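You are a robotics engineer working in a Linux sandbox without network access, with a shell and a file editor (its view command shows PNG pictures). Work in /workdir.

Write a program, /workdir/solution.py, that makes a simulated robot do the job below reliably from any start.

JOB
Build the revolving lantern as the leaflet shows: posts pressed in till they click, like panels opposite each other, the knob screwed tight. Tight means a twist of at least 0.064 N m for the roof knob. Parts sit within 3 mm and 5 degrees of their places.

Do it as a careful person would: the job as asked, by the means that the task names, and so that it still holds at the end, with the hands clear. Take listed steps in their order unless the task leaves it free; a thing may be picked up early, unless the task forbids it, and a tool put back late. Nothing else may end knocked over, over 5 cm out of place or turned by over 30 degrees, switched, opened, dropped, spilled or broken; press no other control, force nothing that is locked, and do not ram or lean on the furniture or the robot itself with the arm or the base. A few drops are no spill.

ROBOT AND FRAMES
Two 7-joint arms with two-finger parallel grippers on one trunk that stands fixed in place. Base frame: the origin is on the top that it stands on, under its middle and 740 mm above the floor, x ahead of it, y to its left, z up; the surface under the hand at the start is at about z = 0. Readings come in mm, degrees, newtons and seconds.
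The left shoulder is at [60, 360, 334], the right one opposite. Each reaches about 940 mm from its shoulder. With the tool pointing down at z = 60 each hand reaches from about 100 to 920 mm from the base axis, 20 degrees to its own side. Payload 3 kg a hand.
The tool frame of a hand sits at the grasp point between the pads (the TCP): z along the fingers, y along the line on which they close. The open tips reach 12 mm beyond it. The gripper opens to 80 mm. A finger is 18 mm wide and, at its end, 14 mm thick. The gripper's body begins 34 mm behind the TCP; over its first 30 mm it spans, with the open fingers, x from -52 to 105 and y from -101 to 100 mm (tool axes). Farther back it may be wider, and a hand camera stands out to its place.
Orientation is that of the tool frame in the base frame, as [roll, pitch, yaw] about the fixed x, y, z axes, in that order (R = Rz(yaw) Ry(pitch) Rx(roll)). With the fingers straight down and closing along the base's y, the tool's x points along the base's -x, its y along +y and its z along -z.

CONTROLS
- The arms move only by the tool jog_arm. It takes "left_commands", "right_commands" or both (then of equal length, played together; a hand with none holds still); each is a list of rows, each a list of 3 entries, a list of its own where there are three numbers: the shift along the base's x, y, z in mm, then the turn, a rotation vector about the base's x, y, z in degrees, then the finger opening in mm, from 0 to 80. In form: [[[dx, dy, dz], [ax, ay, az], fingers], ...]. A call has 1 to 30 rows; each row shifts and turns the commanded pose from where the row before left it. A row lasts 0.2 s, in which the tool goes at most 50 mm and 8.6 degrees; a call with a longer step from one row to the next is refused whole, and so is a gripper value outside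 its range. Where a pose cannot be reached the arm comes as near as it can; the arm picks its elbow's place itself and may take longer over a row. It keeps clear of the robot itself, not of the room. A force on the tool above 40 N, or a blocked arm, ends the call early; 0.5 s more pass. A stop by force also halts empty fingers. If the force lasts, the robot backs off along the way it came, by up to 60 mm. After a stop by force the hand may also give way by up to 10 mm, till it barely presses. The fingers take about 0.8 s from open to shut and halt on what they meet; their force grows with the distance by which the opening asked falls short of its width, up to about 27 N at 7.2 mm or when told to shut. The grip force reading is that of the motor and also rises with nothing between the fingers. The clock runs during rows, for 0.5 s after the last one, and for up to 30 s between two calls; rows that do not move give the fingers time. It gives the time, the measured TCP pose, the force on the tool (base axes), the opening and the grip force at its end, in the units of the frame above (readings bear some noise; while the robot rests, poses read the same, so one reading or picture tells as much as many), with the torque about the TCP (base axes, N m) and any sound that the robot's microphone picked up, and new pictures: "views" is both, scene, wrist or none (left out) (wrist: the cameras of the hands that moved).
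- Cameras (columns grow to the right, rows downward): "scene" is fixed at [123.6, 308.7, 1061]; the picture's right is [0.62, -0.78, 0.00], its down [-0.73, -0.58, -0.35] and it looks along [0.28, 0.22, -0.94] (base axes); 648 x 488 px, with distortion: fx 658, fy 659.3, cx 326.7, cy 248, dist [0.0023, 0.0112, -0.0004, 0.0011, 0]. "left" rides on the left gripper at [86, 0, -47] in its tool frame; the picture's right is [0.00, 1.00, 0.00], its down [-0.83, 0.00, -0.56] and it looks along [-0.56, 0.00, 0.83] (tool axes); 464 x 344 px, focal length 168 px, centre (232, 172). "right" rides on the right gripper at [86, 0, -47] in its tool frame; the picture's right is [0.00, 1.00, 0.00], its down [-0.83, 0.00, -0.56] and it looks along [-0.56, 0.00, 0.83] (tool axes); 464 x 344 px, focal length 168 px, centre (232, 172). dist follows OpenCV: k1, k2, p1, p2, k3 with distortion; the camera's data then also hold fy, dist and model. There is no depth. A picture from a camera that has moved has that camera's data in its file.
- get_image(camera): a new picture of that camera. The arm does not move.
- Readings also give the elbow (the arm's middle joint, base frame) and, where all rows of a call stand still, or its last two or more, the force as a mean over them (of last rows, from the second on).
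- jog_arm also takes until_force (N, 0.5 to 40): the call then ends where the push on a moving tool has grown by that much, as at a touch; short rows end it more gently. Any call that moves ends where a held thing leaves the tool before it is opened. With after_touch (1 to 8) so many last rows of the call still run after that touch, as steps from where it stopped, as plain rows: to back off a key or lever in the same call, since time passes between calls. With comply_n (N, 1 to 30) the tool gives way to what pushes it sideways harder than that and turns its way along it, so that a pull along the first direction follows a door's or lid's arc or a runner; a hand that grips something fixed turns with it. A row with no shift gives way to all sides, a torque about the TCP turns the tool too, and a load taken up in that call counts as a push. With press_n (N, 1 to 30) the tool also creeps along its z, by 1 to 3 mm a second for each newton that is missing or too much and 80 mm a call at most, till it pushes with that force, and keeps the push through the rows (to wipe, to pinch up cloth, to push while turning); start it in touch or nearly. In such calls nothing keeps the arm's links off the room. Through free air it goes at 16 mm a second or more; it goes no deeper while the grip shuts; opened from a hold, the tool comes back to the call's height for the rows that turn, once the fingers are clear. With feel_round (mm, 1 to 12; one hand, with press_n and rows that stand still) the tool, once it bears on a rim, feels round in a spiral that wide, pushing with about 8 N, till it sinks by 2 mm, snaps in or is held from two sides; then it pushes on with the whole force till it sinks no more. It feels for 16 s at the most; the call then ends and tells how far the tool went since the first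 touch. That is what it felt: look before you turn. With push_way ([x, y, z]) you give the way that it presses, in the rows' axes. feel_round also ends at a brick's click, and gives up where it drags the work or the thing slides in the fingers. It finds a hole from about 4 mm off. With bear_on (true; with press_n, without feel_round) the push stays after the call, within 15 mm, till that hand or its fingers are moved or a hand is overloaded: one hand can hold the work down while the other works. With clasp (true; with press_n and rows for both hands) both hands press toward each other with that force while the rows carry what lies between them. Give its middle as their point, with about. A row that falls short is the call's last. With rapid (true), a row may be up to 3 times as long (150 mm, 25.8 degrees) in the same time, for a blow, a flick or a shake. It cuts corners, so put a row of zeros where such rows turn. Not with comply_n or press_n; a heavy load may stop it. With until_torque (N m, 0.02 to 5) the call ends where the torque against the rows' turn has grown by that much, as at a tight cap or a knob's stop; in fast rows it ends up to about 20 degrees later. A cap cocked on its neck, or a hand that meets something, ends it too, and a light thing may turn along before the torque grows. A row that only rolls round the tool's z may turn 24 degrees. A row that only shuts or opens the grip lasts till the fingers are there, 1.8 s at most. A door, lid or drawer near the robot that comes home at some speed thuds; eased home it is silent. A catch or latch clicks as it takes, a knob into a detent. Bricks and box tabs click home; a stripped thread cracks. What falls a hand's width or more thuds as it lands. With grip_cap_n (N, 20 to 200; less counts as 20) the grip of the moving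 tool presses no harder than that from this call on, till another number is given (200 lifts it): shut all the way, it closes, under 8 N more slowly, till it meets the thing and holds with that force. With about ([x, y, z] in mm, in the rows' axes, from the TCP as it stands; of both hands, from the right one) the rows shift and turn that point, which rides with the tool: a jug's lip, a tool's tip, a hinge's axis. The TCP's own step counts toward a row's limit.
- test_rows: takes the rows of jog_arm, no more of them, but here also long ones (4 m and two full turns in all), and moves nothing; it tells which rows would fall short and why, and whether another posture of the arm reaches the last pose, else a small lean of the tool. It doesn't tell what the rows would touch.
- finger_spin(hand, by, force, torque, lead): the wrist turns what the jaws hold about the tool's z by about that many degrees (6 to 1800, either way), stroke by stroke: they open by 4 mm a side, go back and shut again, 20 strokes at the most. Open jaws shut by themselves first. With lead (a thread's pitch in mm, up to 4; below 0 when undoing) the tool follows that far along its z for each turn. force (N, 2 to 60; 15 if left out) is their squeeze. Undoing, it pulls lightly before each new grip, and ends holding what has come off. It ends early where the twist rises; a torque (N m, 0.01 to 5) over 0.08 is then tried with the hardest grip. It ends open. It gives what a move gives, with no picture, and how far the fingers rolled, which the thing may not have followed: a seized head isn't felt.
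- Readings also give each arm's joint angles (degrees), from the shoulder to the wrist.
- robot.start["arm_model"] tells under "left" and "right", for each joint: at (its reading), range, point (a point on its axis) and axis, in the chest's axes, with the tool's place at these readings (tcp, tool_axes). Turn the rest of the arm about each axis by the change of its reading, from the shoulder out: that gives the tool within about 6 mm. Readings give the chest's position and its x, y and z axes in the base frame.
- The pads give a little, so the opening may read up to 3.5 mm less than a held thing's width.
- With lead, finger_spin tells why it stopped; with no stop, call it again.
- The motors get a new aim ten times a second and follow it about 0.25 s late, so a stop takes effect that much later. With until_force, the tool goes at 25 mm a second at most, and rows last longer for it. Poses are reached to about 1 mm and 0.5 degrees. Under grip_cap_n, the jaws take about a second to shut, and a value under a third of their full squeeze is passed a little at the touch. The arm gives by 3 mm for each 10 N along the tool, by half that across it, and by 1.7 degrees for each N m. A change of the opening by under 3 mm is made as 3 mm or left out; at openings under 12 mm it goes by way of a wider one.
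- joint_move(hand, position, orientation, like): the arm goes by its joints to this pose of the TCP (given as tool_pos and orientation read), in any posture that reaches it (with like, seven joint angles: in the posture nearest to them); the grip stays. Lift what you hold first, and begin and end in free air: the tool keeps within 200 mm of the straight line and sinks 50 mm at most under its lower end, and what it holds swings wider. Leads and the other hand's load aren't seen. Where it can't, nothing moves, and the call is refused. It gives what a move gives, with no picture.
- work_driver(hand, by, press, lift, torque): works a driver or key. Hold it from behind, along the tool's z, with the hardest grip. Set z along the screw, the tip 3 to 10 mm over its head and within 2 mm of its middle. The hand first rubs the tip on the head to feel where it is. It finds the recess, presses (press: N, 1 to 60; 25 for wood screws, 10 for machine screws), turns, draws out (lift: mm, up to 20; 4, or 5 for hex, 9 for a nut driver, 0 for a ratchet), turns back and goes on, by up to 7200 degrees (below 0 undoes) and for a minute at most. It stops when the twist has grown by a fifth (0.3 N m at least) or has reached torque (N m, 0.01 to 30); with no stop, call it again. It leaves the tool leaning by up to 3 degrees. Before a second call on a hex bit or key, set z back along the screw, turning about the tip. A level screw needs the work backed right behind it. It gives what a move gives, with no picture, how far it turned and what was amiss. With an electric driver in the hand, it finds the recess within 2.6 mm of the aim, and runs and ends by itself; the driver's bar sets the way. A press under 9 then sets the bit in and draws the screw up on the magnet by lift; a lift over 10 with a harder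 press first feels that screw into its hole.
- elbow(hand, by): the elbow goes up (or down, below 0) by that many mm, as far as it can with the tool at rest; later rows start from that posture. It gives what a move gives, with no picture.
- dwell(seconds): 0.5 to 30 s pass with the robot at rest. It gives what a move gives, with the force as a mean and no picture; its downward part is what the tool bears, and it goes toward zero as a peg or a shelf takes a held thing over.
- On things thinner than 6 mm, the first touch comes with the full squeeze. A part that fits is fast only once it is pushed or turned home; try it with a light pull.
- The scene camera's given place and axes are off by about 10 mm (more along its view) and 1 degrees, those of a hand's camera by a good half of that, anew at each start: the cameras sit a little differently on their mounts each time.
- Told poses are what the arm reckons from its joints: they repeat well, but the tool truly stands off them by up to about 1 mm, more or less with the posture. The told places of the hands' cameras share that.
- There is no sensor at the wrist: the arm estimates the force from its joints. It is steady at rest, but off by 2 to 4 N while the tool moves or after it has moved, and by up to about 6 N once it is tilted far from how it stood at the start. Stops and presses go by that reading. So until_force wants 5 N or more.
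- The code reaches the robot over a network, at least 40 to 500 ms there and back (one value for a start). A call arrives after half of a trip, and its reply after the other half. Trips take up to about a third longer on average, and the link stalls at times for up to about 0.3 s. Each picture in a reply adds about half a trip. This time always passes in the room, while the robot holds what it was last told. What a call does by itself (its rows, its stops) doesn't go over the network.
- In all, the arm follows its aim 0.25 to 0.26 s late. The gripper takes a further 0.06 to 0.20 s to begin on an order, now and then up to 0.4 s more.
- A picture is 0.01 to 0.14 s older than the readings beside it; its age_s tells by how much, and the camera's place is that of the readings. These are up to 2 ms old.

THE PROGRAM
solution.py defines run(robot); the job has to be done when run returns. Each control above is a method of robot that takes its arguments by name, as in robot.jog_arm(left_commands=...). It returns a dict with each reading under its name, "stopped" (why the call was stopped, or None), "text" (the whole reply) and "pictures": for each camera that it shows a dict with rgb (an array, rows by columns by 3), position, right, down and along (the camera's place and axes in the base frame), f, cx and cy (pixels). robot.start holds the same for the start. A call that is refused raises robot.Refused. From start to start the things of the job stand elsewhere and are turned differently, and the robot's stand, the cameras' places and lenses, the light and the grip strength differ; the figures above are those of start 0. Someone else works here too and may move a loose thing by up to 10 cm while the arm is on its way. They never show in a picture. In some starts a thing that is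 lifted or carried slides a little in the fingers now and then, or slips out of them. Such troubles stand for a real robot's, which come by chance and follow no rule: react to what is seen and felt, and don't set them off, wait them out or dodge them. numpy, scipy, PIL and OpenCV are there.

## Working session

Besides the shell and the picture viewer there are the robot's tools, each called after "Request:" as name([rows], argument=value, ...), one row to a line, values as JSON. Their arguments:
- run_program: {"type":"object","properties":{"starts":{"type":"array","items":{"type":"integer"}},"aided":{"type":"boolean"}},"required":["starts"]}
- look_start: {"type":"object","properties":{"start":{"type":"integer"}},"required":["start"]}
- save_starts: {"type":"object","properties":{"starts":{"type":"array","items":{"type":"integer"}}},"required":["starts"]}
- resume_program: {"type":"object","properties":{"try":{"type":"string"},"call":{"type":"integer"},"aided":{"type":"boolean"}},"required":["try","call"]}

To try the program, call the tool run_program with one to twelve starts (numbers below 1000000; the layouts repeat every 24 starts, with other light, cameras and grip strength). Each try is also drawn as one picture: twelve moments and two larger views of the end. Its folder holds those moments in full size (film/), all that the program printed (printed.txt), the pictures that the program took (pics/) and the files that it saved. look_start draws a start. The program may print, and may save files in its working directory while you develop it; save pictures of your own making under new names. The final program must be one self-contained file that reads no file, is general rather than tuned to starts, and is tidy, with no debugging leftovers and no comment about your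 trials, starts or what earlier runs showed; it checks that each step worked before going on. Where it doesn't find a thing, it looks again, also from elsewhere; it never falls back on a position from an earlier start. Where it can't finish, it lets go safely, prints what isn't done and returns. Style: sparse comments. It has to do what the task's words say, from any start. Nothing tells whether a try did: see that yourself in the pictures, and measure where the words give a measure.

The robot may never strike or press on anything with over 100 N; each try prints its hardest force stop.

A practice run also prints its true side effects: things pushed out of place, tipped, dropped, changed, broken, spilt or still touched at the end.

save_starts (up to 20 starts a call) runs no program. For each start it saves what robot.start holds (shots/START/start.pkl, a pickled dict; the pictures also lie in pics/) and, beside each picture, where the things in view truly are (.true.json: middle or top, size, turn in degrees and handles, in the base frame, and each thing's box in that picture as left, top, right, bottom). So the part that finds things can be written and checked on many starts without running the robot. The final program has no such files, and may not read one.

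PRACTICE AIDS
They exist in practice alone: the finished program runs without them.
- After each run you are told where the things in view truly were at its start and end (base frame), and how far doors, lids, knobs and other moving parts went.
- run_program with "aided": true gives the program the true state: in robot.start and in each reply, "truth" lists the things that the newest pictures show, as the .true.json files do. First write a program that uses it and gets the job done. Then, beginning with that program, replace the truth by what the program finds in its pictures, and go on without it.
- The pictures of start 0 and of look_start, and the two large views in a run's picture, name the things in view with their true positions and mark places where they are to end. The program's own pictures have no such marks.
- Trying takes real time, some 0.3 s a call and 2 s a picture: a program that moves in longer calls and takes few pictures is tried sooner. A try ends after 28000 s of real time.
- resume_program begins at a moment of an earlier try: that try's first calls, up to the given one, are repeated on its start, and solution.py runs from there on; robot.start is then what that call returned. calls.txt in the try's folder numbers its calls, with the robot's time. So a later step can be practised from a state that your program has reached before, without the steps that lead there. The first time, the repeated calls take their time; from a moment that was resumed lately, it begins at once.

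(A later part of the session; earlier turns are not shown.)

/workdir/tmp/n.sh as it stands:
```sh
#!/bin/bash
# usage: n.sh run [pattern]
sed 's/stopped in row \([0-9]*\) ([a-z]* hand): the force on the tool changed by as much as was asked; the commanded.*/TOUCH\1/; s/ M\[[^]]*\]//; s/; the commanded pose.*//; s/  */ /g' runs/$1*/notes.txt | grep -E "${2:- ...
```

```bash
cd /workdir; cat src/e_space.py; sed -n 1,216p src/g_look.py
```

```text
# ---------------------------------------------------------------- free space

CELL = 4.0
NOTHING = np.zeros((0, 3))
GRID = np.stack(np.meshgrid(np.arange(-120, 800, CELL), np.arange(-480, 1000, CELL), indexing="ij"), -1)


def lift(points, z):
    return np.concatenate([points, np.full(points.shape[:-1] + (1,), float(z))], -1)


def cells(points):
    index = np.round((points[..., :2] - GRID[0, 0]) / CELL).astype(int)
    return np.clip(index[..., 0], 0, GRID.shape[0] - 1), np.clip(index[..., 1], 0, GRID.shape[1] - 1)


def disc(radius):
    size = 2 * int(round(radius / CELL)) + 1
    return cv2.getStructuringElement(cv2.MORPH_ELLIPSE, (size, size))


def box_points(low, high, pitch=7.0):
    axes = [np.linspace(a, b, int(np.ceil((b - a) / pitch)) + 1) for a, b in zip(low, high)]
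    points = np.stack(np.meshgrid(*axes), -1).reshape(-1, 3)
    return points[(np.isclose(points, low) | np.isclose(points, high)).any(1)]


HAND_BODY = np.vstack([box_points((-23, -103, -100), (23, 103, -33), 9), box_points((-54, -18, -88), (-24, 18, -40)),
                       box_points((72, -15, -88), (111, 15, -44)), box_points((24, -5, -100), (76, 5, -70), 10),
                       box_points((-30, -104, -160), (30, -40, -104), 15),
                       [turn((0, 0, yaw)) @ (min(30 - z / 7, 52), 0, z) for yaw in range(0, 360, 15) for z in range(-220, -100, 13)]])


def finger_points(gap):
    one = np.vstack([box_points((-9, gap / 2, -12), (9, gap / 2 + 16, 12)),
                     box_points((-10, gap / 2 + 8, -33), (10, gap / 2 + 27, -24))])
    return np.vstack([one, one * (1, -1, 1)])


def hand_points(tools, gap, carried=NOTHING):
    tools = np.asarray(tools)
    return np.vstack([HAND_BODY, finger_points(gap), carried]) @ tools[:, :3, :3].transpose(0, 2, 1) + tools[:, None, :3, 3]


def least_height(tilt):
    """How low the tool can go over the table at that tilt."""
    z = hand_points([pose(rotation=downward(0, tilt))], 0)[0, :, 2]
    return max(5 - z[:len(HAND_BODY)].min(), 2 - z.min())


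def height_map(things):
    heights = np.zeros(GRID.shape[:2], np.float32)
    for shape, frame in things:
        (i0, i1), (j0, j1) = cells(frame[:3, 3] + np.array([[-150], [150]]))
        local = apply(inverse(frame), lift(GRID[i0:i1, j0:j1], 0))
        for normals, offsets in shape.solids:
            rate = normals @ frame[2, :3]
            room = offsets + 0.5 * CELL * np.sqrt(np.maximum(1 - rate ** 2, 0)) - local @ normals.T
            cross = room / np.where(np.abs(rate) < 1e-6, 1e-6, rate)
            top = np.where(rate > -1e-6, cross, 1e4).min(-1)
            foot = np.where(rate > -1e-6, -1e4, cross).max(-1)
            heights[i0:i1, j0:j1] = np.maximum(heights[i0:i1, j0:j1], np.where(top > foot, top, 0))
    return heights


class Space:
    """Tells how near a hand comes to what stands on the table."""

    MARGINS = ((0, 60.0), (4, 5.0), (8, 1.5), (16, 0.6), (28, 0.25))

    def __init__(self, heights, clutter):
        self.levels = [cv2.dilate(heights, disc(margin)) for margin, _ in self.MARGINS]
        self.clutter = [cv2.dilate(clutter, disc(margin)) for margin in (0, 16)]

    def headroom(self, route, gap, carried):
        """The height to which the route has to be raised to pass over everything."""
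        tools = route[:1]
        for a, b in zip(route, route[1:]):
            shift, twist, count = stride(a, b, 20, 10)
            tools += [swayed(a, k * np.append(shift, twist)) for k in range(1, count + 1)]
        world = hand_points(tools, gap, carried)
        short = (np.maximum(self.levels[3], self.clutter[1])[cells(world)] + 14 - world[..., 2]).max(1)
        return np.where(short > 0, np.array(tools)[:, 2, 3] + short, 0).max()

    def cost(self, arm, tools, gap, carried=NOTHING):
        world = hand_points(tools, gap, carried)
        wrist = arm.chain(arm.solve(tools)[0])[2][:, 5]
        ball = 68 * unit(box_points((-1, -1, -1), (1, 1, 0), 0.4))
        world = np.concatenate([wrist[:, None] + ball, world], 1)
        body = np.arange(world.shape[1]) < len(ball) + len(HAND_BODY)
        where, z = cells(world), world[..., 2]
        cost = sum(np.minimum((z < heights[where]).sum(1) / 4.0, 1.0) * price for heights, price in zip(self.clutter, (20, 4)))
        for (margin, price), heights in zip(self.MARGINS, self.levels):
            cost += price * (z < heights[where] + np.where(body, min(2 + margin / 2, 7), -4)).any(1)
        return cost + 60 * (z.min(1) < -1.5)



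# ---------------------------------------------------------------- looking around

# Hand, bearing and distance from its shoulder of the looks over the table.
OVERLOOKS = (("right", 45, 430), ("right", 72, 560), ("left", -38, 420), ("left", 15, 400), ("left", 62, 400))
SPARE_LOOKS = (("left", 35, 520), ("left", -10, 540), ("left", -60, 540), ("left", -75, 380), ("right", 20, 430))


class Finder(Handler):
    def overlook(self, hand, bearing, radius):
        arm = self.arms[HANDS.index(hand)]
        self.use(arm)
        arm.opening = 0.0
        self.travel(arm, self.polar(arm, bearing, radius, 310, -28), 310, look=True)
        return arm.view()

    def look_at(self, arm, target, sides, distances, tilt):
        """Views of the target from about those sides and distances, as far as the arm gets there."""
        space, views = self.space(), []
        options = list(itertools.product((0, -20, 20, -40, 40), (0, -12, -24, 12, -36), distances))
        for side in sides:
            tools = []
            for offset, tip, distance in options:
                axes = downward(arm.bearing(target)[0] + arm.sense * (side + offset), tip)
                tools.append(pose(target - axes @ (distance * MOUNT_AXES[:, 2] + MOUNT), axes))
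            price = self.rate(arm, tools, arm.opening, space, 300)[0][0]
            price += np.abs(np.subtract(options, (0, tilt, distances[0]))) @ (1 / 40, 1 / 30, 1 / 50)
            for k in np.argsort(price)[:25]:
                height = max(240, min(arm.tool[2, 3], 300))
                if price[k] < 20 and self.way(arm, tools[k], height, onward=[moved(tools[k], 100 * UP)]):
                    try:
                        self.travel(arm, tools[k], height, look=True)
                        views.append(arm.view())
                    except Blocked:
                        self.back_off()
                    break
        return views

    def calibrate(self, arm):
        """Finds how the hand camera sits on its mount, from three close looks at the base, and gives those."""
        base = self.base
        self.use(arm)
        for _ in range(3):
            arm.opening = 80.0
            views = self.look_at(arm, apply(base.frame, (0, 0, BASE_TOP)), (-80, 30, 140), (165, 200, 240), -6)
            others = self.around(base.place, base)

            def layout(x):
                frame = swayed(base.frame, np.array([x[6], x[7], 0, 0, 0, x[8]]))
                return [(view, view.told @ nudge(x[:6]), base.shape, frame, others) for view in views]

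            x, share, _ = fit(layout, (8, 8, 8, 1, 1, 1, 8, 8, 4), (20, 14, 10, 6, 4, 2, 2))
            self.note("lens", arm.hand, x, share, entries=layout(x))
            if share > 0.7 and len(views) > 1:
                arm.lens, base.frame = x[:6], layout(x)[0][3]
                return views
            self.find(base, 0)
        raise Failed("the %s camera could not be set by the base" % arm.hand)

    def correct(self, views):
        for view in views:
            view.camera = view.told @ nudge(self.arms[HANDS.index(view.hand)].lens)

    def align(self, views):
        """Refines the mounts of both cameras together with the places of the base, the frame and the roof."""
        large = self.things[:3]
        pairs = [(view, k, self.around(thing.place, thing)) for view in views for k, thing in enumerate(large)
                 if view.inside(view.project(thing.place), 20)]

        def frames(x):
            return [swayed(thing.frame, np.insert(free, 2, [0, 0, 0])) for thing, free in zip(large, x[12:].reshape(3, 3))]

        def layout(x):
            lenses, places = {hand: nudge(x[6 * k:]) for k, hand in enumerate(HANDS)}, frames(x)
            return [(view, view.told @ lenses[view.hand], large[k].shape, places[k], others) for view, k, others in pairs]

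        start = np.concatenate([arm.lens for arm in self.arms] + [np.zeros(9)])
        x, share, _ = fit(layout, (8, 8, 8, 1, 1, 1) * 2 + (8, 8, 4) * 3, (12, 9, 7, 5, 4, 3, 2, 2), start)
        self.note("align", x, share, entries=layout(x))
        for arm, lens in zip(self.arms, x[:12].reshape(2, 6)):
            arm.lens = lens
        for thing, frame in zip(large, frames(x)):
            thing.frame = frame
        self.correct(views)

    def take_stock(self, views):
        """Finds all parts and the room between them; gives the poorest match, which is 0 if a part is missing."""
        survey, things, poorest = Survey(views, [self.body], rough=not self.things), [], 1.0
        table = survey.table()
        for kind in ("base", "frame", "roof", "rack", "stand", "drum", "lamp", "knob"):
            thing = Thing(kind)
            contents = [Thing(part, None, colour, thing, slot) for part, slot, colour in CONTENTS.get(kind, [])]
            share, thing.frame = survey.locate(kind, table > 0, contents, fallen=kind == "knob")
            poorest = min(poorest, share)
            self.note("stock", kind, np.round(survey.last[:2], 2).tolist())
            if thing.frame is None:
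                return 0.0
            for part in contents:
                part.frame = thing.frame @ part.slot
            if kind == "stand":
                contents.sort(key=lambda panel: survey.yellowness(panel.frame, [(t.shape, t.frame) for t in contents if t is not panel]))
                for panel, colour in zip(contents, ("red", "red", "yellow", "yellow")):
                    panel.colour = colour
            for part in [thing] + contents:
                survey.cover(part.shape, part.frame)
                things.append(part)
        self.things, self.base, self.table, self.clutter = things, things[0], table > 0, survey.clutter(table)
        return poorest

    def survey(self):
        for arm in self.arms:
            arm.opening = 0.0
            arm.go(moved(arm.tool, max(360 - arm.tool[2, 3], 1) * UP))
        self.active, spares = self.arms[0], list(SPARE_LOOKS)
        views = [self.overlook(*spot) for spot in OVERLOOKS]
        while not self.take_stock(views):
            if not spares:
                raise Failed("not all parts of the kit are to be seen")
            views.append(self.overlook(*spares.pop(0)))
        close = [view for arm in sorted(self.arms, key=lambda arm: arm is not self.active) for view in self.calibrate(arm)]
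        self.correct(views)
        self.note("survey", entries=[(v, v.camera, self.base.shape, self.base.frame, []) for v in views])
        for again in itertools.count():
            base = self.base.frame
            poorest = self.take_stock(views)
            self.base.frame = base
            self.align(views + close)
            if again and (poorest > 0.48 or not spares):
                break
            if again:
                views.append(self.overlook(*spares.pop(0)))

    def search_holder(self, thing, views):
        """Finds the rack or the stand anew if it is in view but not where it was."""
        holder = thing.holder
        contents = [t for t in self.things if t.holder is holder and t is not thing]
        views = [view for view in views if view.inside(view.project(holder.place), 30) and apart(view.camera, holder.frame) < 450]
        others = self.around(holder.place, thing, holder, *contents, radius=400)
        parts = [(holder.shape, np.eye(4))] + [(t.shape, t.slot) for t in contents]
        if len(views) < 2 or refine_group(parts, holder.frame, views, others, (3, 3, 0.01, 0.01, 0.01, 2))[0] > 0.5:
            return
        survey = Survey(views, others)
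        frame = survey.locate(holder.kind, np.linalg.norm(GRID - holder.place[:2], axis=2) < 130, contents + [thing], 0.55)[1]
        self.note("search", holder.kind, np.round(survey.last[:3], 2).tolist(), None if frame is None else frame[:3, 3])
        if frame is not None:
            holder.frame = frame
            for part in contents + [thing]:
                part.frame = frame @ part.slot

    def search_lantern(self, views):
        """Finds the half-built lantern by its edges, near where it stood."""
        home, fits = self.base.frame, []
        for shift in sorted(lattice(range(-100, 101, 20), range(-100, 101, 20), [0]), key=np.linalg.norm)[:97]:
            self.place_lantern(moved(home, shift))
            fits.append(self.refit_lantern(views, 8.0, (12, 8, 4, 2)))
            if fits[-1][0] > 0.75:
                break
        share, frame = max(fits, key=lambda entry: entry[0])
        self.place_lantern(frame if share > 0.55 else home)
        return share > 0.55

    def search(self, thing, views, region, least):
        """Sets the thing's frame if the views show it in the region."""
        if thing is self.base and any(t.seat is not None for t in self.things) and self.search_lantern(views):
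            return True
        if thing.holder:
            self.search_holder(thing, views)
        unknown = [thing] + [t for t in self.things if thing is self.base and t.seat is not None]
        others, results = self.around(thing.place, *unknown, radius=2000), []
        if thing.kind in OUTLINES:
            alike = [(t.shape, t.frame) for t in self.things if t is not thing and t.kind in OUTLINES[thing.kind][4]]
            seeds = [thing.frame] + ([thing.holder.frame @ thing.slot] if thing.holder else [])
            results = Survey(views, [self.body] + alike).anyhow(thing.kind, region, seeds, others)
            results += [(0.75, *self.refit(thing, views, frame=slot)) for slot in seeds[1:]]
        elif thing.place[2] > 3 and not thing.fallen:
            share, frame = self.refit(thing, views)
            if share > FAIR[thing.kind] and apart(views[0].camera, frame) < 400:
                results = [(1.0, share, frame)]
        survey = Survey(views, others)
        frame = survey.locate(thing.kind, region, least=least, fallen=thing.kind in FALLEN, results=results)[1]
        self.note("search", thing.kind, np.round(survey.last[:4], 2).tolist(), None if frame is None else frame[:3, 3],
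                  entries=[(v, v.camera, thing.shape, thing.frame if frame is None else frame, survey.known) for v in views])
        if frame is None:
            return False
        if thing.kind == "panel":
            frame = survey.right_way_up(frame, thing.colour) if frame[2, 2] < 0.7 else frame
        elif thing.kind not in SLIM and lean_of(frame) < 8 and frame[2, 3] < 6:
            frame = flat(*apply(frame, (0, 0, 10))[:2], 0, yaw_of(frame))
        if thing is self.base:
            self.place_lantern(frame @ flat(yaw=90 * round(wrap(yaw_of(thing.frame) - yaw_of(frame)) / 90)))
        else:
            thing.frame = frame
        return True

    def search_near(self, thing, least):
        target, views = apply(thing.frame, (0, 0, MIDDLE.get(thing.kind, 0))), []
        target[2] = np.clip(target[2], 20, 70)
        for arm in sorted(self.arms, key=lambda arm: arm is not self.active):
            if len(views) < 2:
                self.use(arm)
                arm.opening = 80.0
                views += self.look_at(arm, target, (-70, 30, 130), (235, 280, 330), -6 if thing.kind == "lamp" else -18)
        near = np.linalg.norm(GRID - target[:2], axis=2) < 220
        return bool(views) and self.search(thing, views, self.table & near, least)

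    def find(self, thing, least=0.55):
        """Looks for a thing that has got away: round its last place, and then all over the table."""
        if self.search_near(thing, least):
            return
        views = []
        for spots in (OVERLOOKS, SPARE_LOOKS):
            views += [self.overlook(*spot) for spot in spots]
            if self.search(thing, views, self.table, 0.0) and self.search_near(thing, least):
                return
        raise Failed("the %s is not to be found" % thing.kind)
```

```bash
cd /workdir; L=$(grep -n "PEEK roof" runs/060_start65/notes.txt | cut -d: -f1); tmp/n.sh 060_start65 . 220 | tail -n +$L | grep -v "^#" | head -32; grep -n "def base_shape" -A16 src/c_parts.py; grep -n "^FAIR" -A2 src/c_parts.py; ls runs/060_start65/film; grep -n "def robot_shape" -A14 src/c_parts.py
```

```text
PEEK roof [([227.0, -84.0, 11.0], 0), ([228.0, -83.0, 87.0], 0)]
posture left 37.65 [ 40. -12. 33. 146. 10. 45. 32.] [ 73. -10. 0. 146. 0. 44. 39.]
posture left 0.16 [ 15. 0. 1. 147. -21. 26. -112.] [ 16. 0. 0. 147. -21. 26. -113.]
== left 18.25 tilt 0 yaw -177 [0. 0.] 
== stand 0.00 [376. 101. 14.06] 34.88
down [-0.45 0.26 0.16] l t859 [503.3 222.1 16.6] F[ 0.3 -0.1 0.4] gap 53.6/0 
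shut l t861 [503.2 222.2 16.5] F[0.2 0.1 0.4] gap 35.6/36 
set l t874 [375.5 100.9 16.3] F[-0.7 0.4 0. ] gap 35.5/35 TOUCH5
posture left 12.22 [ 29. 10. 9. 154. -6. 16. -136.] [ 39. 10. 0. 154. -0. 16. -140.]
posture left 13.14 [ 22. -7. 18. 156. -17. 24. -115.] [ 39. -7. 0. 156. -22. 25. -112.]
posture left 56.35 [-92. 14. -64. 103. 8. 101. -9.] [-150. 7. 0. 103. -0. 100. -0.]
posture right 2.70 [-96. -7. -4. 118. -0. 79. 0.] [-100. -7. 0. 118. 0. 79. 0.]
== right 0.00 tilt 40 yaw -90 [0. 0.] 
== stand 22.00 [376. 92.47 19.27] 26.00
down [ 0.16 -0.11 -0.01] r t936 [373.8 96.6 17.2] F[1.1 2.5 2. ] gap 45.4/0 
shut r t938 [373.6 96.5 17. ] F[1.8 2.1 2.4] gap 24.8/36 
HARD jog_arm t948 right [379. 96. 26.] ['the right wrist leant on something, up to 41 N']
set r t948 [378.8 96.4 26.2] F[-0.9 0.9 0.9] gap 24.8/36 the right wrist leant on something, up to 41 N | hardest press of base, trunk or arm so far: 39 N | stopped in row 5 (right hand): the arm was blocked (hand on som
HARD jog_arm t949 right [379. 96. 26.] ['the right wrist leant on something, up to 11 N']
HARD jog_arm t951 right [379. 95. 86.] ['the right wrist leant on something, up to 10 N']
posture right 94.39 [ 21. 28. 31. 136. 8. 2. -50.] [ 59. 24. 0. 131. 62. 12. -91.]
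UNWOUND right 1.70 [ 52. 6. 3. 102. -0. 82. 0.] r t955 [377.9 95.4 379.7] F[0.3 2.2 0.3] gap 38.8/0 hardest press of base, trunk or arm so far: 39 N
posture right 14.37 [ 44. 14. 11. 128. -22. 33. -112.] [ 55. 14. 0. 128. -18. 32. -115.]
posture right 59.99 [-40. 15. -65. 103. 9. 101. -9.] [-100. 7. 0. 103. -0. 100. 0.]
UNWOUND right 2.00 [-97. -8. -3. 118. -0. 79. 0.] r t990 [ -24.7 -832.1 380.4] F[-2. 1.1 -1.1] gap 80.0/0 hardest press of base, trunk or arm so far: 39 N
posture left 56.35 [-92. 14. -64. 103. 8. 101. -9.] [-150. 7. 0. 103. -0. 100. -0.]
== left 1.05 tilt 0 yaw -180 [0. 0.] 
down [ 0.45 -0.28 -0.81] l t1009 [385.4 85.5 15.3] F[-0.7 0.4 0.3] gap 43.4/0 hardest press of base, trunk or arm so far: 39 N
shut l t1010 [385.4 85.5 15.3] F[-0.8 0.2 0.4] gap 25.1/36 hardest press of base, trunk or arm so far: 39 N
== left 0.85 tilt 0 yaw -14 [0. 0.] 
 err knob [-0. 0.5 0.3] tilt 0 0.2
 err knob [-0. -0.5 0.2] tilt 0 0.0
10:def base_shape():
11-    shape = Shape()
12-    shape.square(68, 22, ANY, 20)
13-    shape.square(70, 0, RED, 10)
14-    shape.ring(18.6, 22, ANY, 24)
15-    for corner in CORNERS:
16-        shape.square(5.6, 22, DARK, 4, corner)
17-    shape.block((-68, -68, 0), (68, 68, 22))
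18-    shape.block((-70, -70, 0), (70, 70, 4))
19-    return shape
20-
21-
22-def lamp_shape():
23-    shape = Shape()
24-    shape.cone(18, 0, 18, 21.6, WHITE, 6)
25-    shape.ring(17.9, 21.6, LIGHT, 32)
26-    shape.ring(18, 0, WHITE, 24)
147:FAIR = {"base": 0.7, "lamp": 0.7, "spindle": 0.7, "drum": 0.62, "post": 0.68, "panel": 0.68, "frame": 0.7,
148-        "roof": 0.62, "knob": 0.62}
149-MIDDLE = {"lamp": 11.0, "spindle": 52.0, "drum": 28.0, "post": 68.0, "panel": 54.0, "frame": 6.0, "roof": 20.0, "knob": 12.0}
00_0s.png
01_43s.png
02_82s.png
03_130s.png
04_211s.png
05_300s.png
06_379s.png
07_525s.png
08_723s.png
09_946s.png
10_1050s.png
11_1224s.png
```

```bash
cd /workdir; tmp/n.sh 060_start53 . 200 | grep -v -E "^#|err |truth" | grep -B14 -A6 "could not get to" | head -70
```

```text
seat frame 0.93 [-0.23 0.13 -0.04] [-0.01 0.02 -0.11]
posture right 45.23 [ 24. -13. 38. 151. 12. 40. -54.] [ 60. -10. 0. 152. -0. 39. -45.]
== right 0.00 tilt 0 yaw -178 [0. 0.] 
down [ 0.28 -0.33 0.07] r t1099 [459.4 232.7 56.6] F[-0.4 0.2 -1.2] gap 41.4/0 
shut r t1101 [459.5 232.6 56.7] F[-0.6 0.3 -1.3] gap 21.2/33 
== right 0.00 tilt 0 yaw -164 [0. 0.] 
off [-0.28 -0.3 0.58] [-0.19 -0.27 0.45]
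off [ 0.37 0.49 -0.26] [ 0.25 -0.06 -0.12]
in 136.30 r t1122 [214.6 -11.1 192.9] F[0.1 0.1 0.5] gap 21.2/33 TOUCH7
seat roof 0.97 [ 0.68 0.09 -0.13] [-0.01 0.02 -0.17]
PEEK roof [([214.0, -11.0, 11.0], 0), ([214.0, -12.0, 87.0], 0)]
posture right 46.67 [ 54. -27. 18. 160. 12. 46. 47.] [ 72. -26. 0. 161. 0. 45. 56.]
posture right 45.32 [ 54. 56. 27. 60. -14. 61. -53.] [ 70. 53. 0. 60. 12. 61. -63.]
short r t1159 [ 148.6 -206. 360.4] F[ 0.5 -0.4 -0.7] gap 79.9/0 right hand out of reach, approached as far as the arm can: row 1 (row 1: joint 2, 4 at its end (1 is at the shoulder); short by 32.0 mm 
Setback: the right hand could not get to [ -23. -833. 360.]
posture right 157.32 [ 30. -99. 13. 174. 24. 92. -158.] [ 55. -96. 0. 175. 5. 86. -137.]
UNWOUND right 2.89 [ 58. -15. 2. 126. 0. 79. -0.] r t1167 [279.4 21.3 379.4] F[ 1.4 -1. -0.6] gap 79.9/0 
posture right 44.25 [ 54. 56. 26. 60. -12. 60. -54.] [ 69. 53. 0. 60. 12. 61. -64.]
short r t1193 [ 148.9 -205.9 360.3] F[ 0. -0.4 -0.6] gap 79.9/0 right hand out of reach, approached as far as the arm can: row 1 (row 1: joint 2, 4 at its end (1 is at the shoulder); short by 32.0 mm 
Setback: the right hand could not get to [ -23. -833. 360.]
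posture right 163.19 [ 29. -99. 14. 174. 24. 93. -159.] [ 55. -96. 0. 175. 5. 86. -137.]
UNWOUND right 3.23 [ 57. -14. 2. 126. 0. 79. -0.] r t1200 [280.3 21. 379.7] F[ 0.9 -0.6 -1. ] gap 79.9/0 
posture right 49.12 [ 53. 57. 29. 59. -16. 62. -52.] [ 70. 54. 0. 59. 12. 61. -63.]
posture right 32.40 [-55. 10. -48. 103. 5. 100. -5.] [-100. 7. 0. 104. -0. 100. -0.]
UNWOUND right 2.16 [-97. -7. -3. 118. -0. 79. 0.] r t1236 [ -23.9 -832.6 379.7] F[-0.8 0. -2. ] gap 79.9/0 
posture left 53.14 [-94. 13. -61. 103. 8. 101. -8.] [-150. 7. 0. 103. 0. 100. 0.]
```

```bash
cd /workdir; grep "^set r t948" runs/060_start65/notes.txt; grep -n "robot_shape" -A12 src/*.py | grep -v g_handle | head -30; ls runs/060_start65/pics | wc -l
```

```text
set r t948 [378.8  96.4  26.2] F[-0.9  0.9  0.9] M[-0.13, -0.13, 0.12] gap 24.8/36 the right wrist leant on something, up to 41 N | hardest press of base, trunk or arm so far: 39 N | stopped in row 5 (right hand): the arm was blocked (hand on something outside); the commanded pose is now the measured one
src/f_find.py:98:def robot_shape(shoulders):
src/f_find.py-99-    shape = Shape()
src/f_find.py-100-    shape.cone(52, 0, 52, 600, count=0)
src/f_find.py-101-    for shoulder in shoulders:
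src/f_find.py-102-        shape.cone(82, 0, 74, 420, count=0, at=shoulder[:2])
src/f_find.py-103-    return shape
src/f_find.py-104-
src/f_find.py-105-
src/f_find.py-106-class Survey:
src/f_find.py-107-    """Several views of the table, in which what is known already is covered up."""
src/f_find.py-108-
src/f_find.py-109-    def __init__(self, views, known=(), rough=False):
src/f_find.py-110-        self.views, self.tints, self.known, self.rough = views, [tints(view) for view in views], [], rough
--
298
```

View /workdir/runs/060_start65/film/09_946s.png

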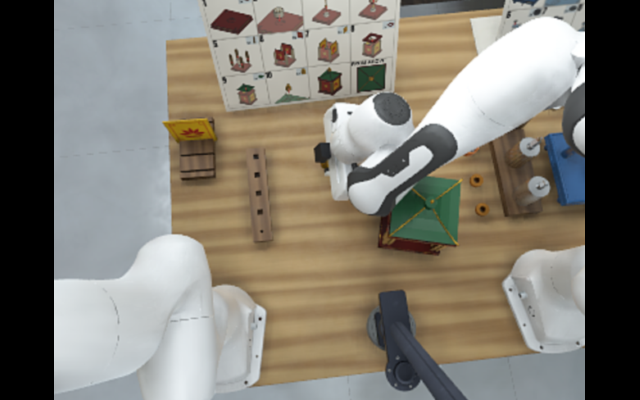

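```bash
cd /workdir && wc -l src/*.py && cat src/h_build.py
```

```text
    89 src/a_geom.py
   207 src/b_vision.py
   221 src/c_parts.py
   222 src/d_arm.py
    97 src/e_space.py
   318 src/f_find.py
   444 src/g_handle.py
   216 src/g_look.py
   119 src/g_right.py
   347 src/h_build.py
    14 src/i_run.py
  2294 total


# ---------------------------------------------------------------- building

# Height over its seat from which a part can strike, how far short of the seat it counts as in, and the push to send it home.
FITS = {"lamp": (8, 5, 8), "spindle": (16, 7, 0), "drum": (67, 6, 0), "post": (13, 7, 0), "panel": (110, 18, 6),
        "frame": (14, 7, 10), "roof": (10, 5, 10), "knob": (11, 9, 0)}
SIDES = [flat(yaw=yaw) @ flat(0, SOCKET, BASE_TOP) for yaw in SQUARE]
LEAD, TIGHT, STROKE, STROKES = 1.0, 0.064, 100, 20


class Builder(Righter):
    sure = False

    def loose(self, kind, colour=None):
        return [t for t in self.things if t.kind == kind and t.seat is None and colour in (None, t.colour)]

    def fitted(self, kind):
        return [t for t in self.things if t.kind == kind and t.seat is not None]

    def track_lantern(self, views):
        """Corrects the lantern's place if the views show it; gives the share of its edges that they show."""
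        share, frame = self.refit_lantern(views)
        if share < 0.72:
            share, frame = max((share, frame), self.refit_lantern(views, 8.0, (16, 10, 6, 3, 2)), key=lambda entry: entry[0])
        self.place_lantern(frame if share > 0.55 else self.base.frame)
        return share

    def aim(self, load):
        view = load.arm.view()
        self.refit_held(load, view)
        if self.track_lantern([view]) < 0.42 and not self.sure:
            raise Lost(self.base, "is not seen where it was")

    def lower(self, load, seat, offset):
        """Brings the held part down on its seat; gives how far above it the part has stopped."""
        arm, entry = load.arm, FITS[load.thing.kind][0]

        def goal(height):
            return moved(self.base.frame @ seat, height * UP + offset) @ inverse(load.held)

        self.aim(load)
        for look, height in enumerate((entry + 14, entry + 6, entry + 8, entry + 8, entry + 8)):
            self.settle(arm, goal(height), look=True, until_force=10)
            self.aim(load)
            off = inverse(moved(self.base.frame @ seat, height * UP + offset)) @ load.frame
            self.note("off", off[:3, 3], turn_of(off))
            if look and np.linalg.norm(off[:2, 3]) < 1.8 and np.linalg.norm(turn_of(off)) < 1.5:
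                break
        brisk = [goal(entry + 3), goal(5)]
        gentle = [goal(2.8 if load.thing.kind == "post" else -5 - load.slid)]
        arm.jog(arm.rows(brisk, None, 5) + arm.rows(gentle, brisk[-1], 2.5), until_force=7)
        self.note("in", load.frame[2, 3], arm=arm)
        self.check_load()
        return load.frame[2, 3] - seat[2, 3]

    def press(self, arm, force):
        """Pushes down with that force and eases off, but not so far that the lantern is lifted; true at a click."""
        arm.jog(arm.rest_rows(9), press_n=force, push_way=[0, 0, -1])
        self.note("press", arm=arm)
        heard = arm.heard
        arm.go(moved(arm.tool, 0.3 * max(arm.force[2] - 6, 0) * UP), step=4, rest=1)
        return heard or arm.heard

    def click(self, load):
        """Lets go of a post and presses on its shoulders; a gripped post would jerk the drum off as it snaps in."""
        arm, shoulders = load.arm, apply(load.frame, (0, 0, 124.5))
        self.load, load.thing.frame = None, moved(load.frame, -2.8 * UP)
        arm.grip(32)
        tips = apply(arm.tool, (np.clip(-40 * arm.tool[2, 0], -8, 8), 0, 12))
        arm.go(moved(arm.tool, shoulders - tips), step=15)
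        arm.grip(10)
        load.fast = load.fast or any(self.press(arm, force) for force in (16, 24, 30, 30))
        if not load.fast:
            self.doubts.append("a post was not heard to click")
        arm.go(moved(arm.tool, 6 * UP), step=4)
        arm.grip(32)
        arm.go(moved(arm.tool, 32 * UP), step=15, look=True)

    def insert(self, load, seat):
        arm, kind = load.arm, load.thing.kind
        entry, within, push = FITS[kind]
        for attempt, offset in enumerate(((0, 0), (0, 0), (2, 0), (-2, 0), (0, 1.5), (0, -1.5), (4, 0), (-4, 0))):
            offset = unit(arm.tool[:3, :2].T * (1, 1, 0)).T @ offset
            if kind == "drum" and attempt:
                offset = offset / 2 + self.spindle_tip(arm) - apply(self.base.frame @ seat, (0, 0, 66)) * (1, 1, 0)
            left = self.lower(load, seat, offset)
            load.fast |= kind == "post" and arm.heard
            if left < within:
                break
            self.note("MISS", kind, left)
            arm.go(moved(arm.tool, (max(entry - left, 0) + 18) * UP), step=6, look=True)
            self.check_load()
        else:
            raise Blocked("the %s does not go into its place" % kind)
        if push and left > 1:
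            self.press(arm, push)

    def spindle_tip(self, arm):
        """Moves the drum out of the camera's way to see where the spindle points."""
        start = arm.tool
        arm.go(moved(start, -55 * start[:3, 0] * (1, 1, 0)), step=20, rest=1, look=True)
        self.check_load()
        frame = self.refit_leaning(self.fitted("spindle")[0], [arm.view()])[1]
        arm.go(start, step=20, rest=1, look=True)
        return apply(frame, (0, 0, 104)) * (1, 1, 0)

    def deliver(self, load, seats, top):
        """Carries the held part to the best of the seats and puts it in; gives the seat's number and the part's frame there."""
        arm, kind = load.arm, load.thing.kind
        turned = [(index, seat @ flat(yaw=yaw)) for index, seat in enumerate(seats) for yaw in GRIPS[kind][4]]

        def test(arm, tool, slant, index, seat):
            return self.way(arm, moved(tool, -4 * UP), top) and (tool, index, seat)

        for _ in range(3):
            tools = [self.base.frame @ seat @ inverse(load.held) for _, seat in turned]
            prices = self.rate(arm, tools, load.gap + 14, self.space(load.thing), top)[0][0]
            choice = self.pick([(price, arm, tool, np.zeros(3), *entry) for price, tool, entry in zip(prices, tools, turned)], test)
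            if not choice:
                break
            tool, index, seat = choice
            try:
                self.travel(arm, moved(tool, (FITS[kind][0] + 55) * UP), top, look=True)
                arm.make_way([moved(tool, -4 * UP)])
                self.insert(load, seat)
                return index, seat
            except Blocked as setback:
                self.note("Blocked:", setback)
                self.shunned.append((arm, tool, np.zeros(3)))
                arm.go(moved(arm.tool, max(top - arm.tool[2, 3], 20) * UP), step=20)
        self.hindered.append((arm, load.thing))
        self.put_back(load)
        raise Lost(load.thing, "could not be brought to its place")

    def install(self, kind, seats, colour=None):
        """Puts a part of that kind on one of the seats, given in the base's frame, and tells on which."""
        thing, trouble = max(self.loose(kind, colour), key=lambda t: np.linalg.norm(t.slot[:2, 3]) if t.holder else 0), None
        self.sure = False
        for _ in range(8):
            try:
                if isinstance(trouble, Lost) and trouble.thing is self.base:
                    before = self.base.frame
                    self.find(self.base)
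                    self.sure = apart(before, self.base.frame) < 4
                if trouble or kind == "knob":
                    self.find(thing)
                arm, grasp, slant, top, _ = self.prepare(thing, [self.base.frame @ seat for seat in seats])
                load = self.take(arm, thing, grasp, slant, top)
                index, seat = self.deliver(load, seats, top)
                if kind == "post" and not self.fitted("post"):
                    self.make_room(load, seat)
                if kind == "knob":
                    self.screw(load, seat)
                elif kind == "post":
                    self.click(load)
                else:
                    self.release()
                self.truth(arm, thing.kind, "base", "drum", near=self.base.place)
                self.confirm(load, seat)
                return index
            except Setback as setback:
                self.note("Setback:", setback)
                trouble = setback
                self.back_off()
        raise Failed("the %s could not be fitted: %s" % (kind, trouble))

    def confirm(self, load, seat):
        """Counts the part as fitted if the camera shows it in its seat, if need be from other sides."""
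        arm, thing = load.arm, load.thing
        left, views = thing.frame, [arm.view()]
        for again in (False, True):
            if again:
                arm.opening = 80.0
                views = self.look_at(arm, apply(left, (0, 0, 20)), (-50, 70), (200, 240, 280), -12) or views
            thing.seat, thing.frame = seat, self.base.frame @ seat
            if self.track_lantern(views) < 0.5 and again:
                self.search_lantern(views)
            leaning = thing.kind in ("spindle", "drum")
            share, frame = self.refit_leaning(thing, views) if leaning else self.refit(thing, views, 1.0)
            off = inverse(thing.frame) @ frame
            self.note("seat", thing.kind, share, off[:3, 3], turn_of(off))
            seen = share > FAIR[thing.kind] - 0.05 and (leaning or np.linalg.norm(off[:3, 3]) < 3 and lean_of(off) < 4)
            if seen or again and load.fast:
                if thing.kind in ("lamp", "roof"):
                    thing.seat = inverse(self.base.frame) @ frame
                    self.place_lantern(self.base.frame)
                thing.holder, thing.grip = None, "tip" if thing.kind == "drum" else thing.kind
                return
        thing.seat, thing.frame = None, left
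        raise Lost(thing, "does not sit right")

    def straighten(self, thing, allowed=2):
        """Sets the spindle, or the drum with it, upright where it has tipped in the lamp's hole; false if it is gone."""
        views, best = [self.active.view()], 0.0
        for _ in range(6):
            upright = self.base.frame @ thing.seat
            share, frame = self.refit_leaning(thing, views)
            best = max(best, share)
            self.truth(self.active, thing.kind, "base", near=self.base.place)
            try:
                if share < FAIR[thing.kind] - 0.05:
                    self.active.opening = 80.0
                    views = self.look_at(self.active, apply(upright, (0, 0, 55)), (-30, 60), (170, 200, 240), -26) or views
                elif lean_of(frame) < allowed:
                    return True
                else:
                    thing.frame = frame
                    plan = self.choose(thing, [upright])
                    if not plan:
                        break
                    arm, grasp, slant, top, _ = plan
                    load = self.seize(arm, thing, grasp, slant, top)
                    arm.go(upright @ inverse(load.held), step=2, swing=1, rest=2)
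                    self.release()
                    views, best = [arm.view()], 0.0
            except Setback as setback:
                self.note("Setback:", setback)
                self.back_off()
                views = [self.active.view()]
            self.track_lantern(views)
        self.doubts.append("the %s may not stand upright" % thing.kind)
        return best > FAIR[thing.kind] - 0.15

    def keep_drum(self):
        """Makes sure that the drum is still on its spindle, and puts it back there if it is not."""
        drum, = self.fitted("drum")
        if not self.straighten(drum, 9):
            seat, drum.seat, drum.grip = drum.seat, None, "drum"
            self.find(drum)
            self.straighten(*self.fitted("spindle"))
            self.install("drum", [seat])

    def awkwardness(self, places):
        """The left arm's strain at the hardest of the later steps, with the lantern at each of these places."""
        holds = [[side @ pose((0, 0, 101), downward(yaw, tilt)) for yaw in (0, 180) for tilt in (0, 10)] for side in SIDES]
        holds.append([pose((0, 0, 210), downward(yaw)) for yaw in SQUARE])
        tools = np.array([flat(*place, 0, yaw_of(self.base.frame)) @ np.array(holds) for place in places])
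        crowding = np.maximum(290 - self.arms[1].bearing(places)[1], 0) / 12
        return self.arms[0].strain(tools.reshape(-1, 4, 4)).reshape(tools.shape[:3]).min(2).max(1) + crowding ** 2

    def make_room(self, load, seat):
        """Slides the lantern by its first post away from the robot, where no hand could finish it."""
        arm, place = load.arm, self.base.place[:2]
        if self.awkwardness([place])[0] < 3:
            return
        free = self.clearance(self.base, *[t for t in self.things if t.seat is not None], load.thing)
        tall = np.minimum(cv2.distanceTransform((self.clutter < 90).astype(np.uint8), cv2.DIST_L2, 5), 45) * CELL
        spots = GRID[::3, ::3][free[::3, ::3] > 104]
        way = place + np.linspace(0.25, 1, 8)[:, None, None] * (spots - place)
        spots = np.vstack([place, spots[free[cells(way)].min(0) > min(102, free[cells(place)] - 3)]])
        spots = spots[np.argsort(np.linalg.norm(spots - place, axis=1))[:200]]
        price = 8 * self.awkwardness(spots) + 0.1 * np.linalg.norm(spots - place, axis=1) - 0.4 * tall[cells(spots)]
        start = arm.tool
        arm.go(moved(start, np.append(spots[price.argmin()] - place, 0)), step=8, rest=1, until_force=16)
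        self.note("dragged", spots[price.argmin()], arm=arm)
        self.place_lantern(arm.tool @ inverse(start) @ self.base.frame)
        load.fast |= arm.heard
        arm.grip(32, look=True)
        self.track_lantern([arm.view()])
        load.held = inverse(arm.tool) @ moved(self.base.frame @ seat, 2.8 * UP)

    def spin(self, arm, by, torque):
        """Turns the knob along its thread; gives how far, and why it stopped, if it did."""
        reading = arm.call("finger_spin", hand=arm.hand, by=by, force=15, torque=torque, lead=np.sign(by) * LEAD)
        arm.opening = float(GRIPS["knob"][2])
        self.note("spin", arm=arm)
        return abs(reading["fingers rolled"]), reading["stopped"] or ""

    def poise(self, arm, place):
        """Brings the open fingers upright round the knob, wound back for a stroke."""
        middle = arm.bearing(place)[0] + 45 * arm.sense
        arm.grip(34)
        arm.jog(arm.roll_rows(wrap(yaw_of(arm.tool) + 180 - middle) - STROKE / 2, LEAD) + arm.rest_rows(1))
        if np.linalg.norm((arm.tool[:3, 3] - place) * (1, 1, 0.4)) > 0.7 or lean_of(arm.tool) < 179:
            arm.go(pose(place, downward(middle + STROKE / 2)), rest=1)

    def run_down(self, arm, place):
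        """Turns the knob nearly home, each stroke centred anew so that the lantern is not rocked."""
        arm.go(swayed(arm.tool, np.array([0, 0, 0, 0, 0, -30])))
        for _ in range(STROKES):
            self.poise(arm, place)
            arm.grip(GRIPS["knob"][1] - 5)
            arm.jog(arm.roll_rows(STROKE, LEAD) + arm.rest_rows(1), look=True)
            self.note("stroke", arm=arm)
            if arm.gap < GRIPS["knob"][1] - 3.5 or self.track_lantern([arm.view()]) < 0.42:
                return

    def screw(self, load, seat):
        """Runs the knob down until a second, harder try turns it no further; undoes it if it is not home then."""
        arm, knob, self.load = load.arm, load.thing, None
        place = np.append((load.frame + self.base.frame)[:2, 3] / 2, seat[2, 3] + 17)
        self.run_down(arm, place)
        for _ in range(6):
            self.poise(arm, place)
            if "torque" in self.spin(arm, 540, TIGHT * 1.25)[1]:
                self.poise(arm, place)
                turned, why = self.spin(arm, 60, TIGHT * 1.75)
                load.fast = turned < 20 and "torque" in why
            there = arm.gap > GRIPS["knob"][1] + 10.5  # the jaws end a spin some 12 mm wider than what they turned
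            if load.fast or not there:
                break
        views = [arm.view()]
        self.track_lantern(views)
        home = self.base.frame @ seat
        starts = [flat(*place[:2, 3], home[2, 3] + z) for place in (home, arm.tool) for z in range(8)]
        share, knob.frame = max((self.refit(knob, views, 1.5, (3, 2, 2), start) for start in starts), key=lambda entry: entry[0])
        self.note("knob", share, knob.place - home[:3, 3])
        self.truth(arm, "knob", near=self.base.place)
        if not there or share > FAIR["knob"] + 0.1 and knob.place[2] - home[2, 3] > 3.5:
            load.fast = False
        for _ in range(3 * (there and not load.fast)):
            if self.spin(arm, -1800, TIGHT * 3)[1]:
                break
        arm.grip(GRIPS["knob"][2])
        arm.go(moved(arm.tool, 50 * UP), step=15, look=True)
        if not load.fast:
            raise Lost(knob, "is not tight on the roof")

    def build(self):
        self.install("lamp", [flat(z=14)])
        axis = flat(*self.fitted("lamp")[0].seat[:2, 3])
        self.install("spindle", [axis @ flat(z=20)])
        self.straighten(*self.fitted("spindle"))
        self.install("drum", [axis @ flat(z=58)])
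        sockets = [flat(*corner, 9) for corner in CORNERS]
        while sockets:
            sockets.pop(self.install("post", sockets))
            self.keep_drum()
        first = self.install("panel", SIDES, "red")
        self.install("panel", [SIDES[first - 2]], "red")
        sides = [SIDES[first - 1], SIDES[first - 3]]
        while sides:
            sides.pop(self.install("panel", sides, "yellow"))
        self.install("frame", [flat(z=132)])
        self.straighten(*self.fitted("drum"))
        self.install("roof", [flat(z=136)])
        self.install("knob", [self.fitted("roof")[0].seat @ flat(z=61)])

    def retire(self):
        """Lets go of what is held and takes the hand away."""
        if self.active:
            try:
                self.back_off()
                self.park(self.active)
            except (Failed, self.robot.Refused) as trouble:
                self.doubts.append("the %s hand may not be clear: %s" % (self.active.hand, trouble))
```

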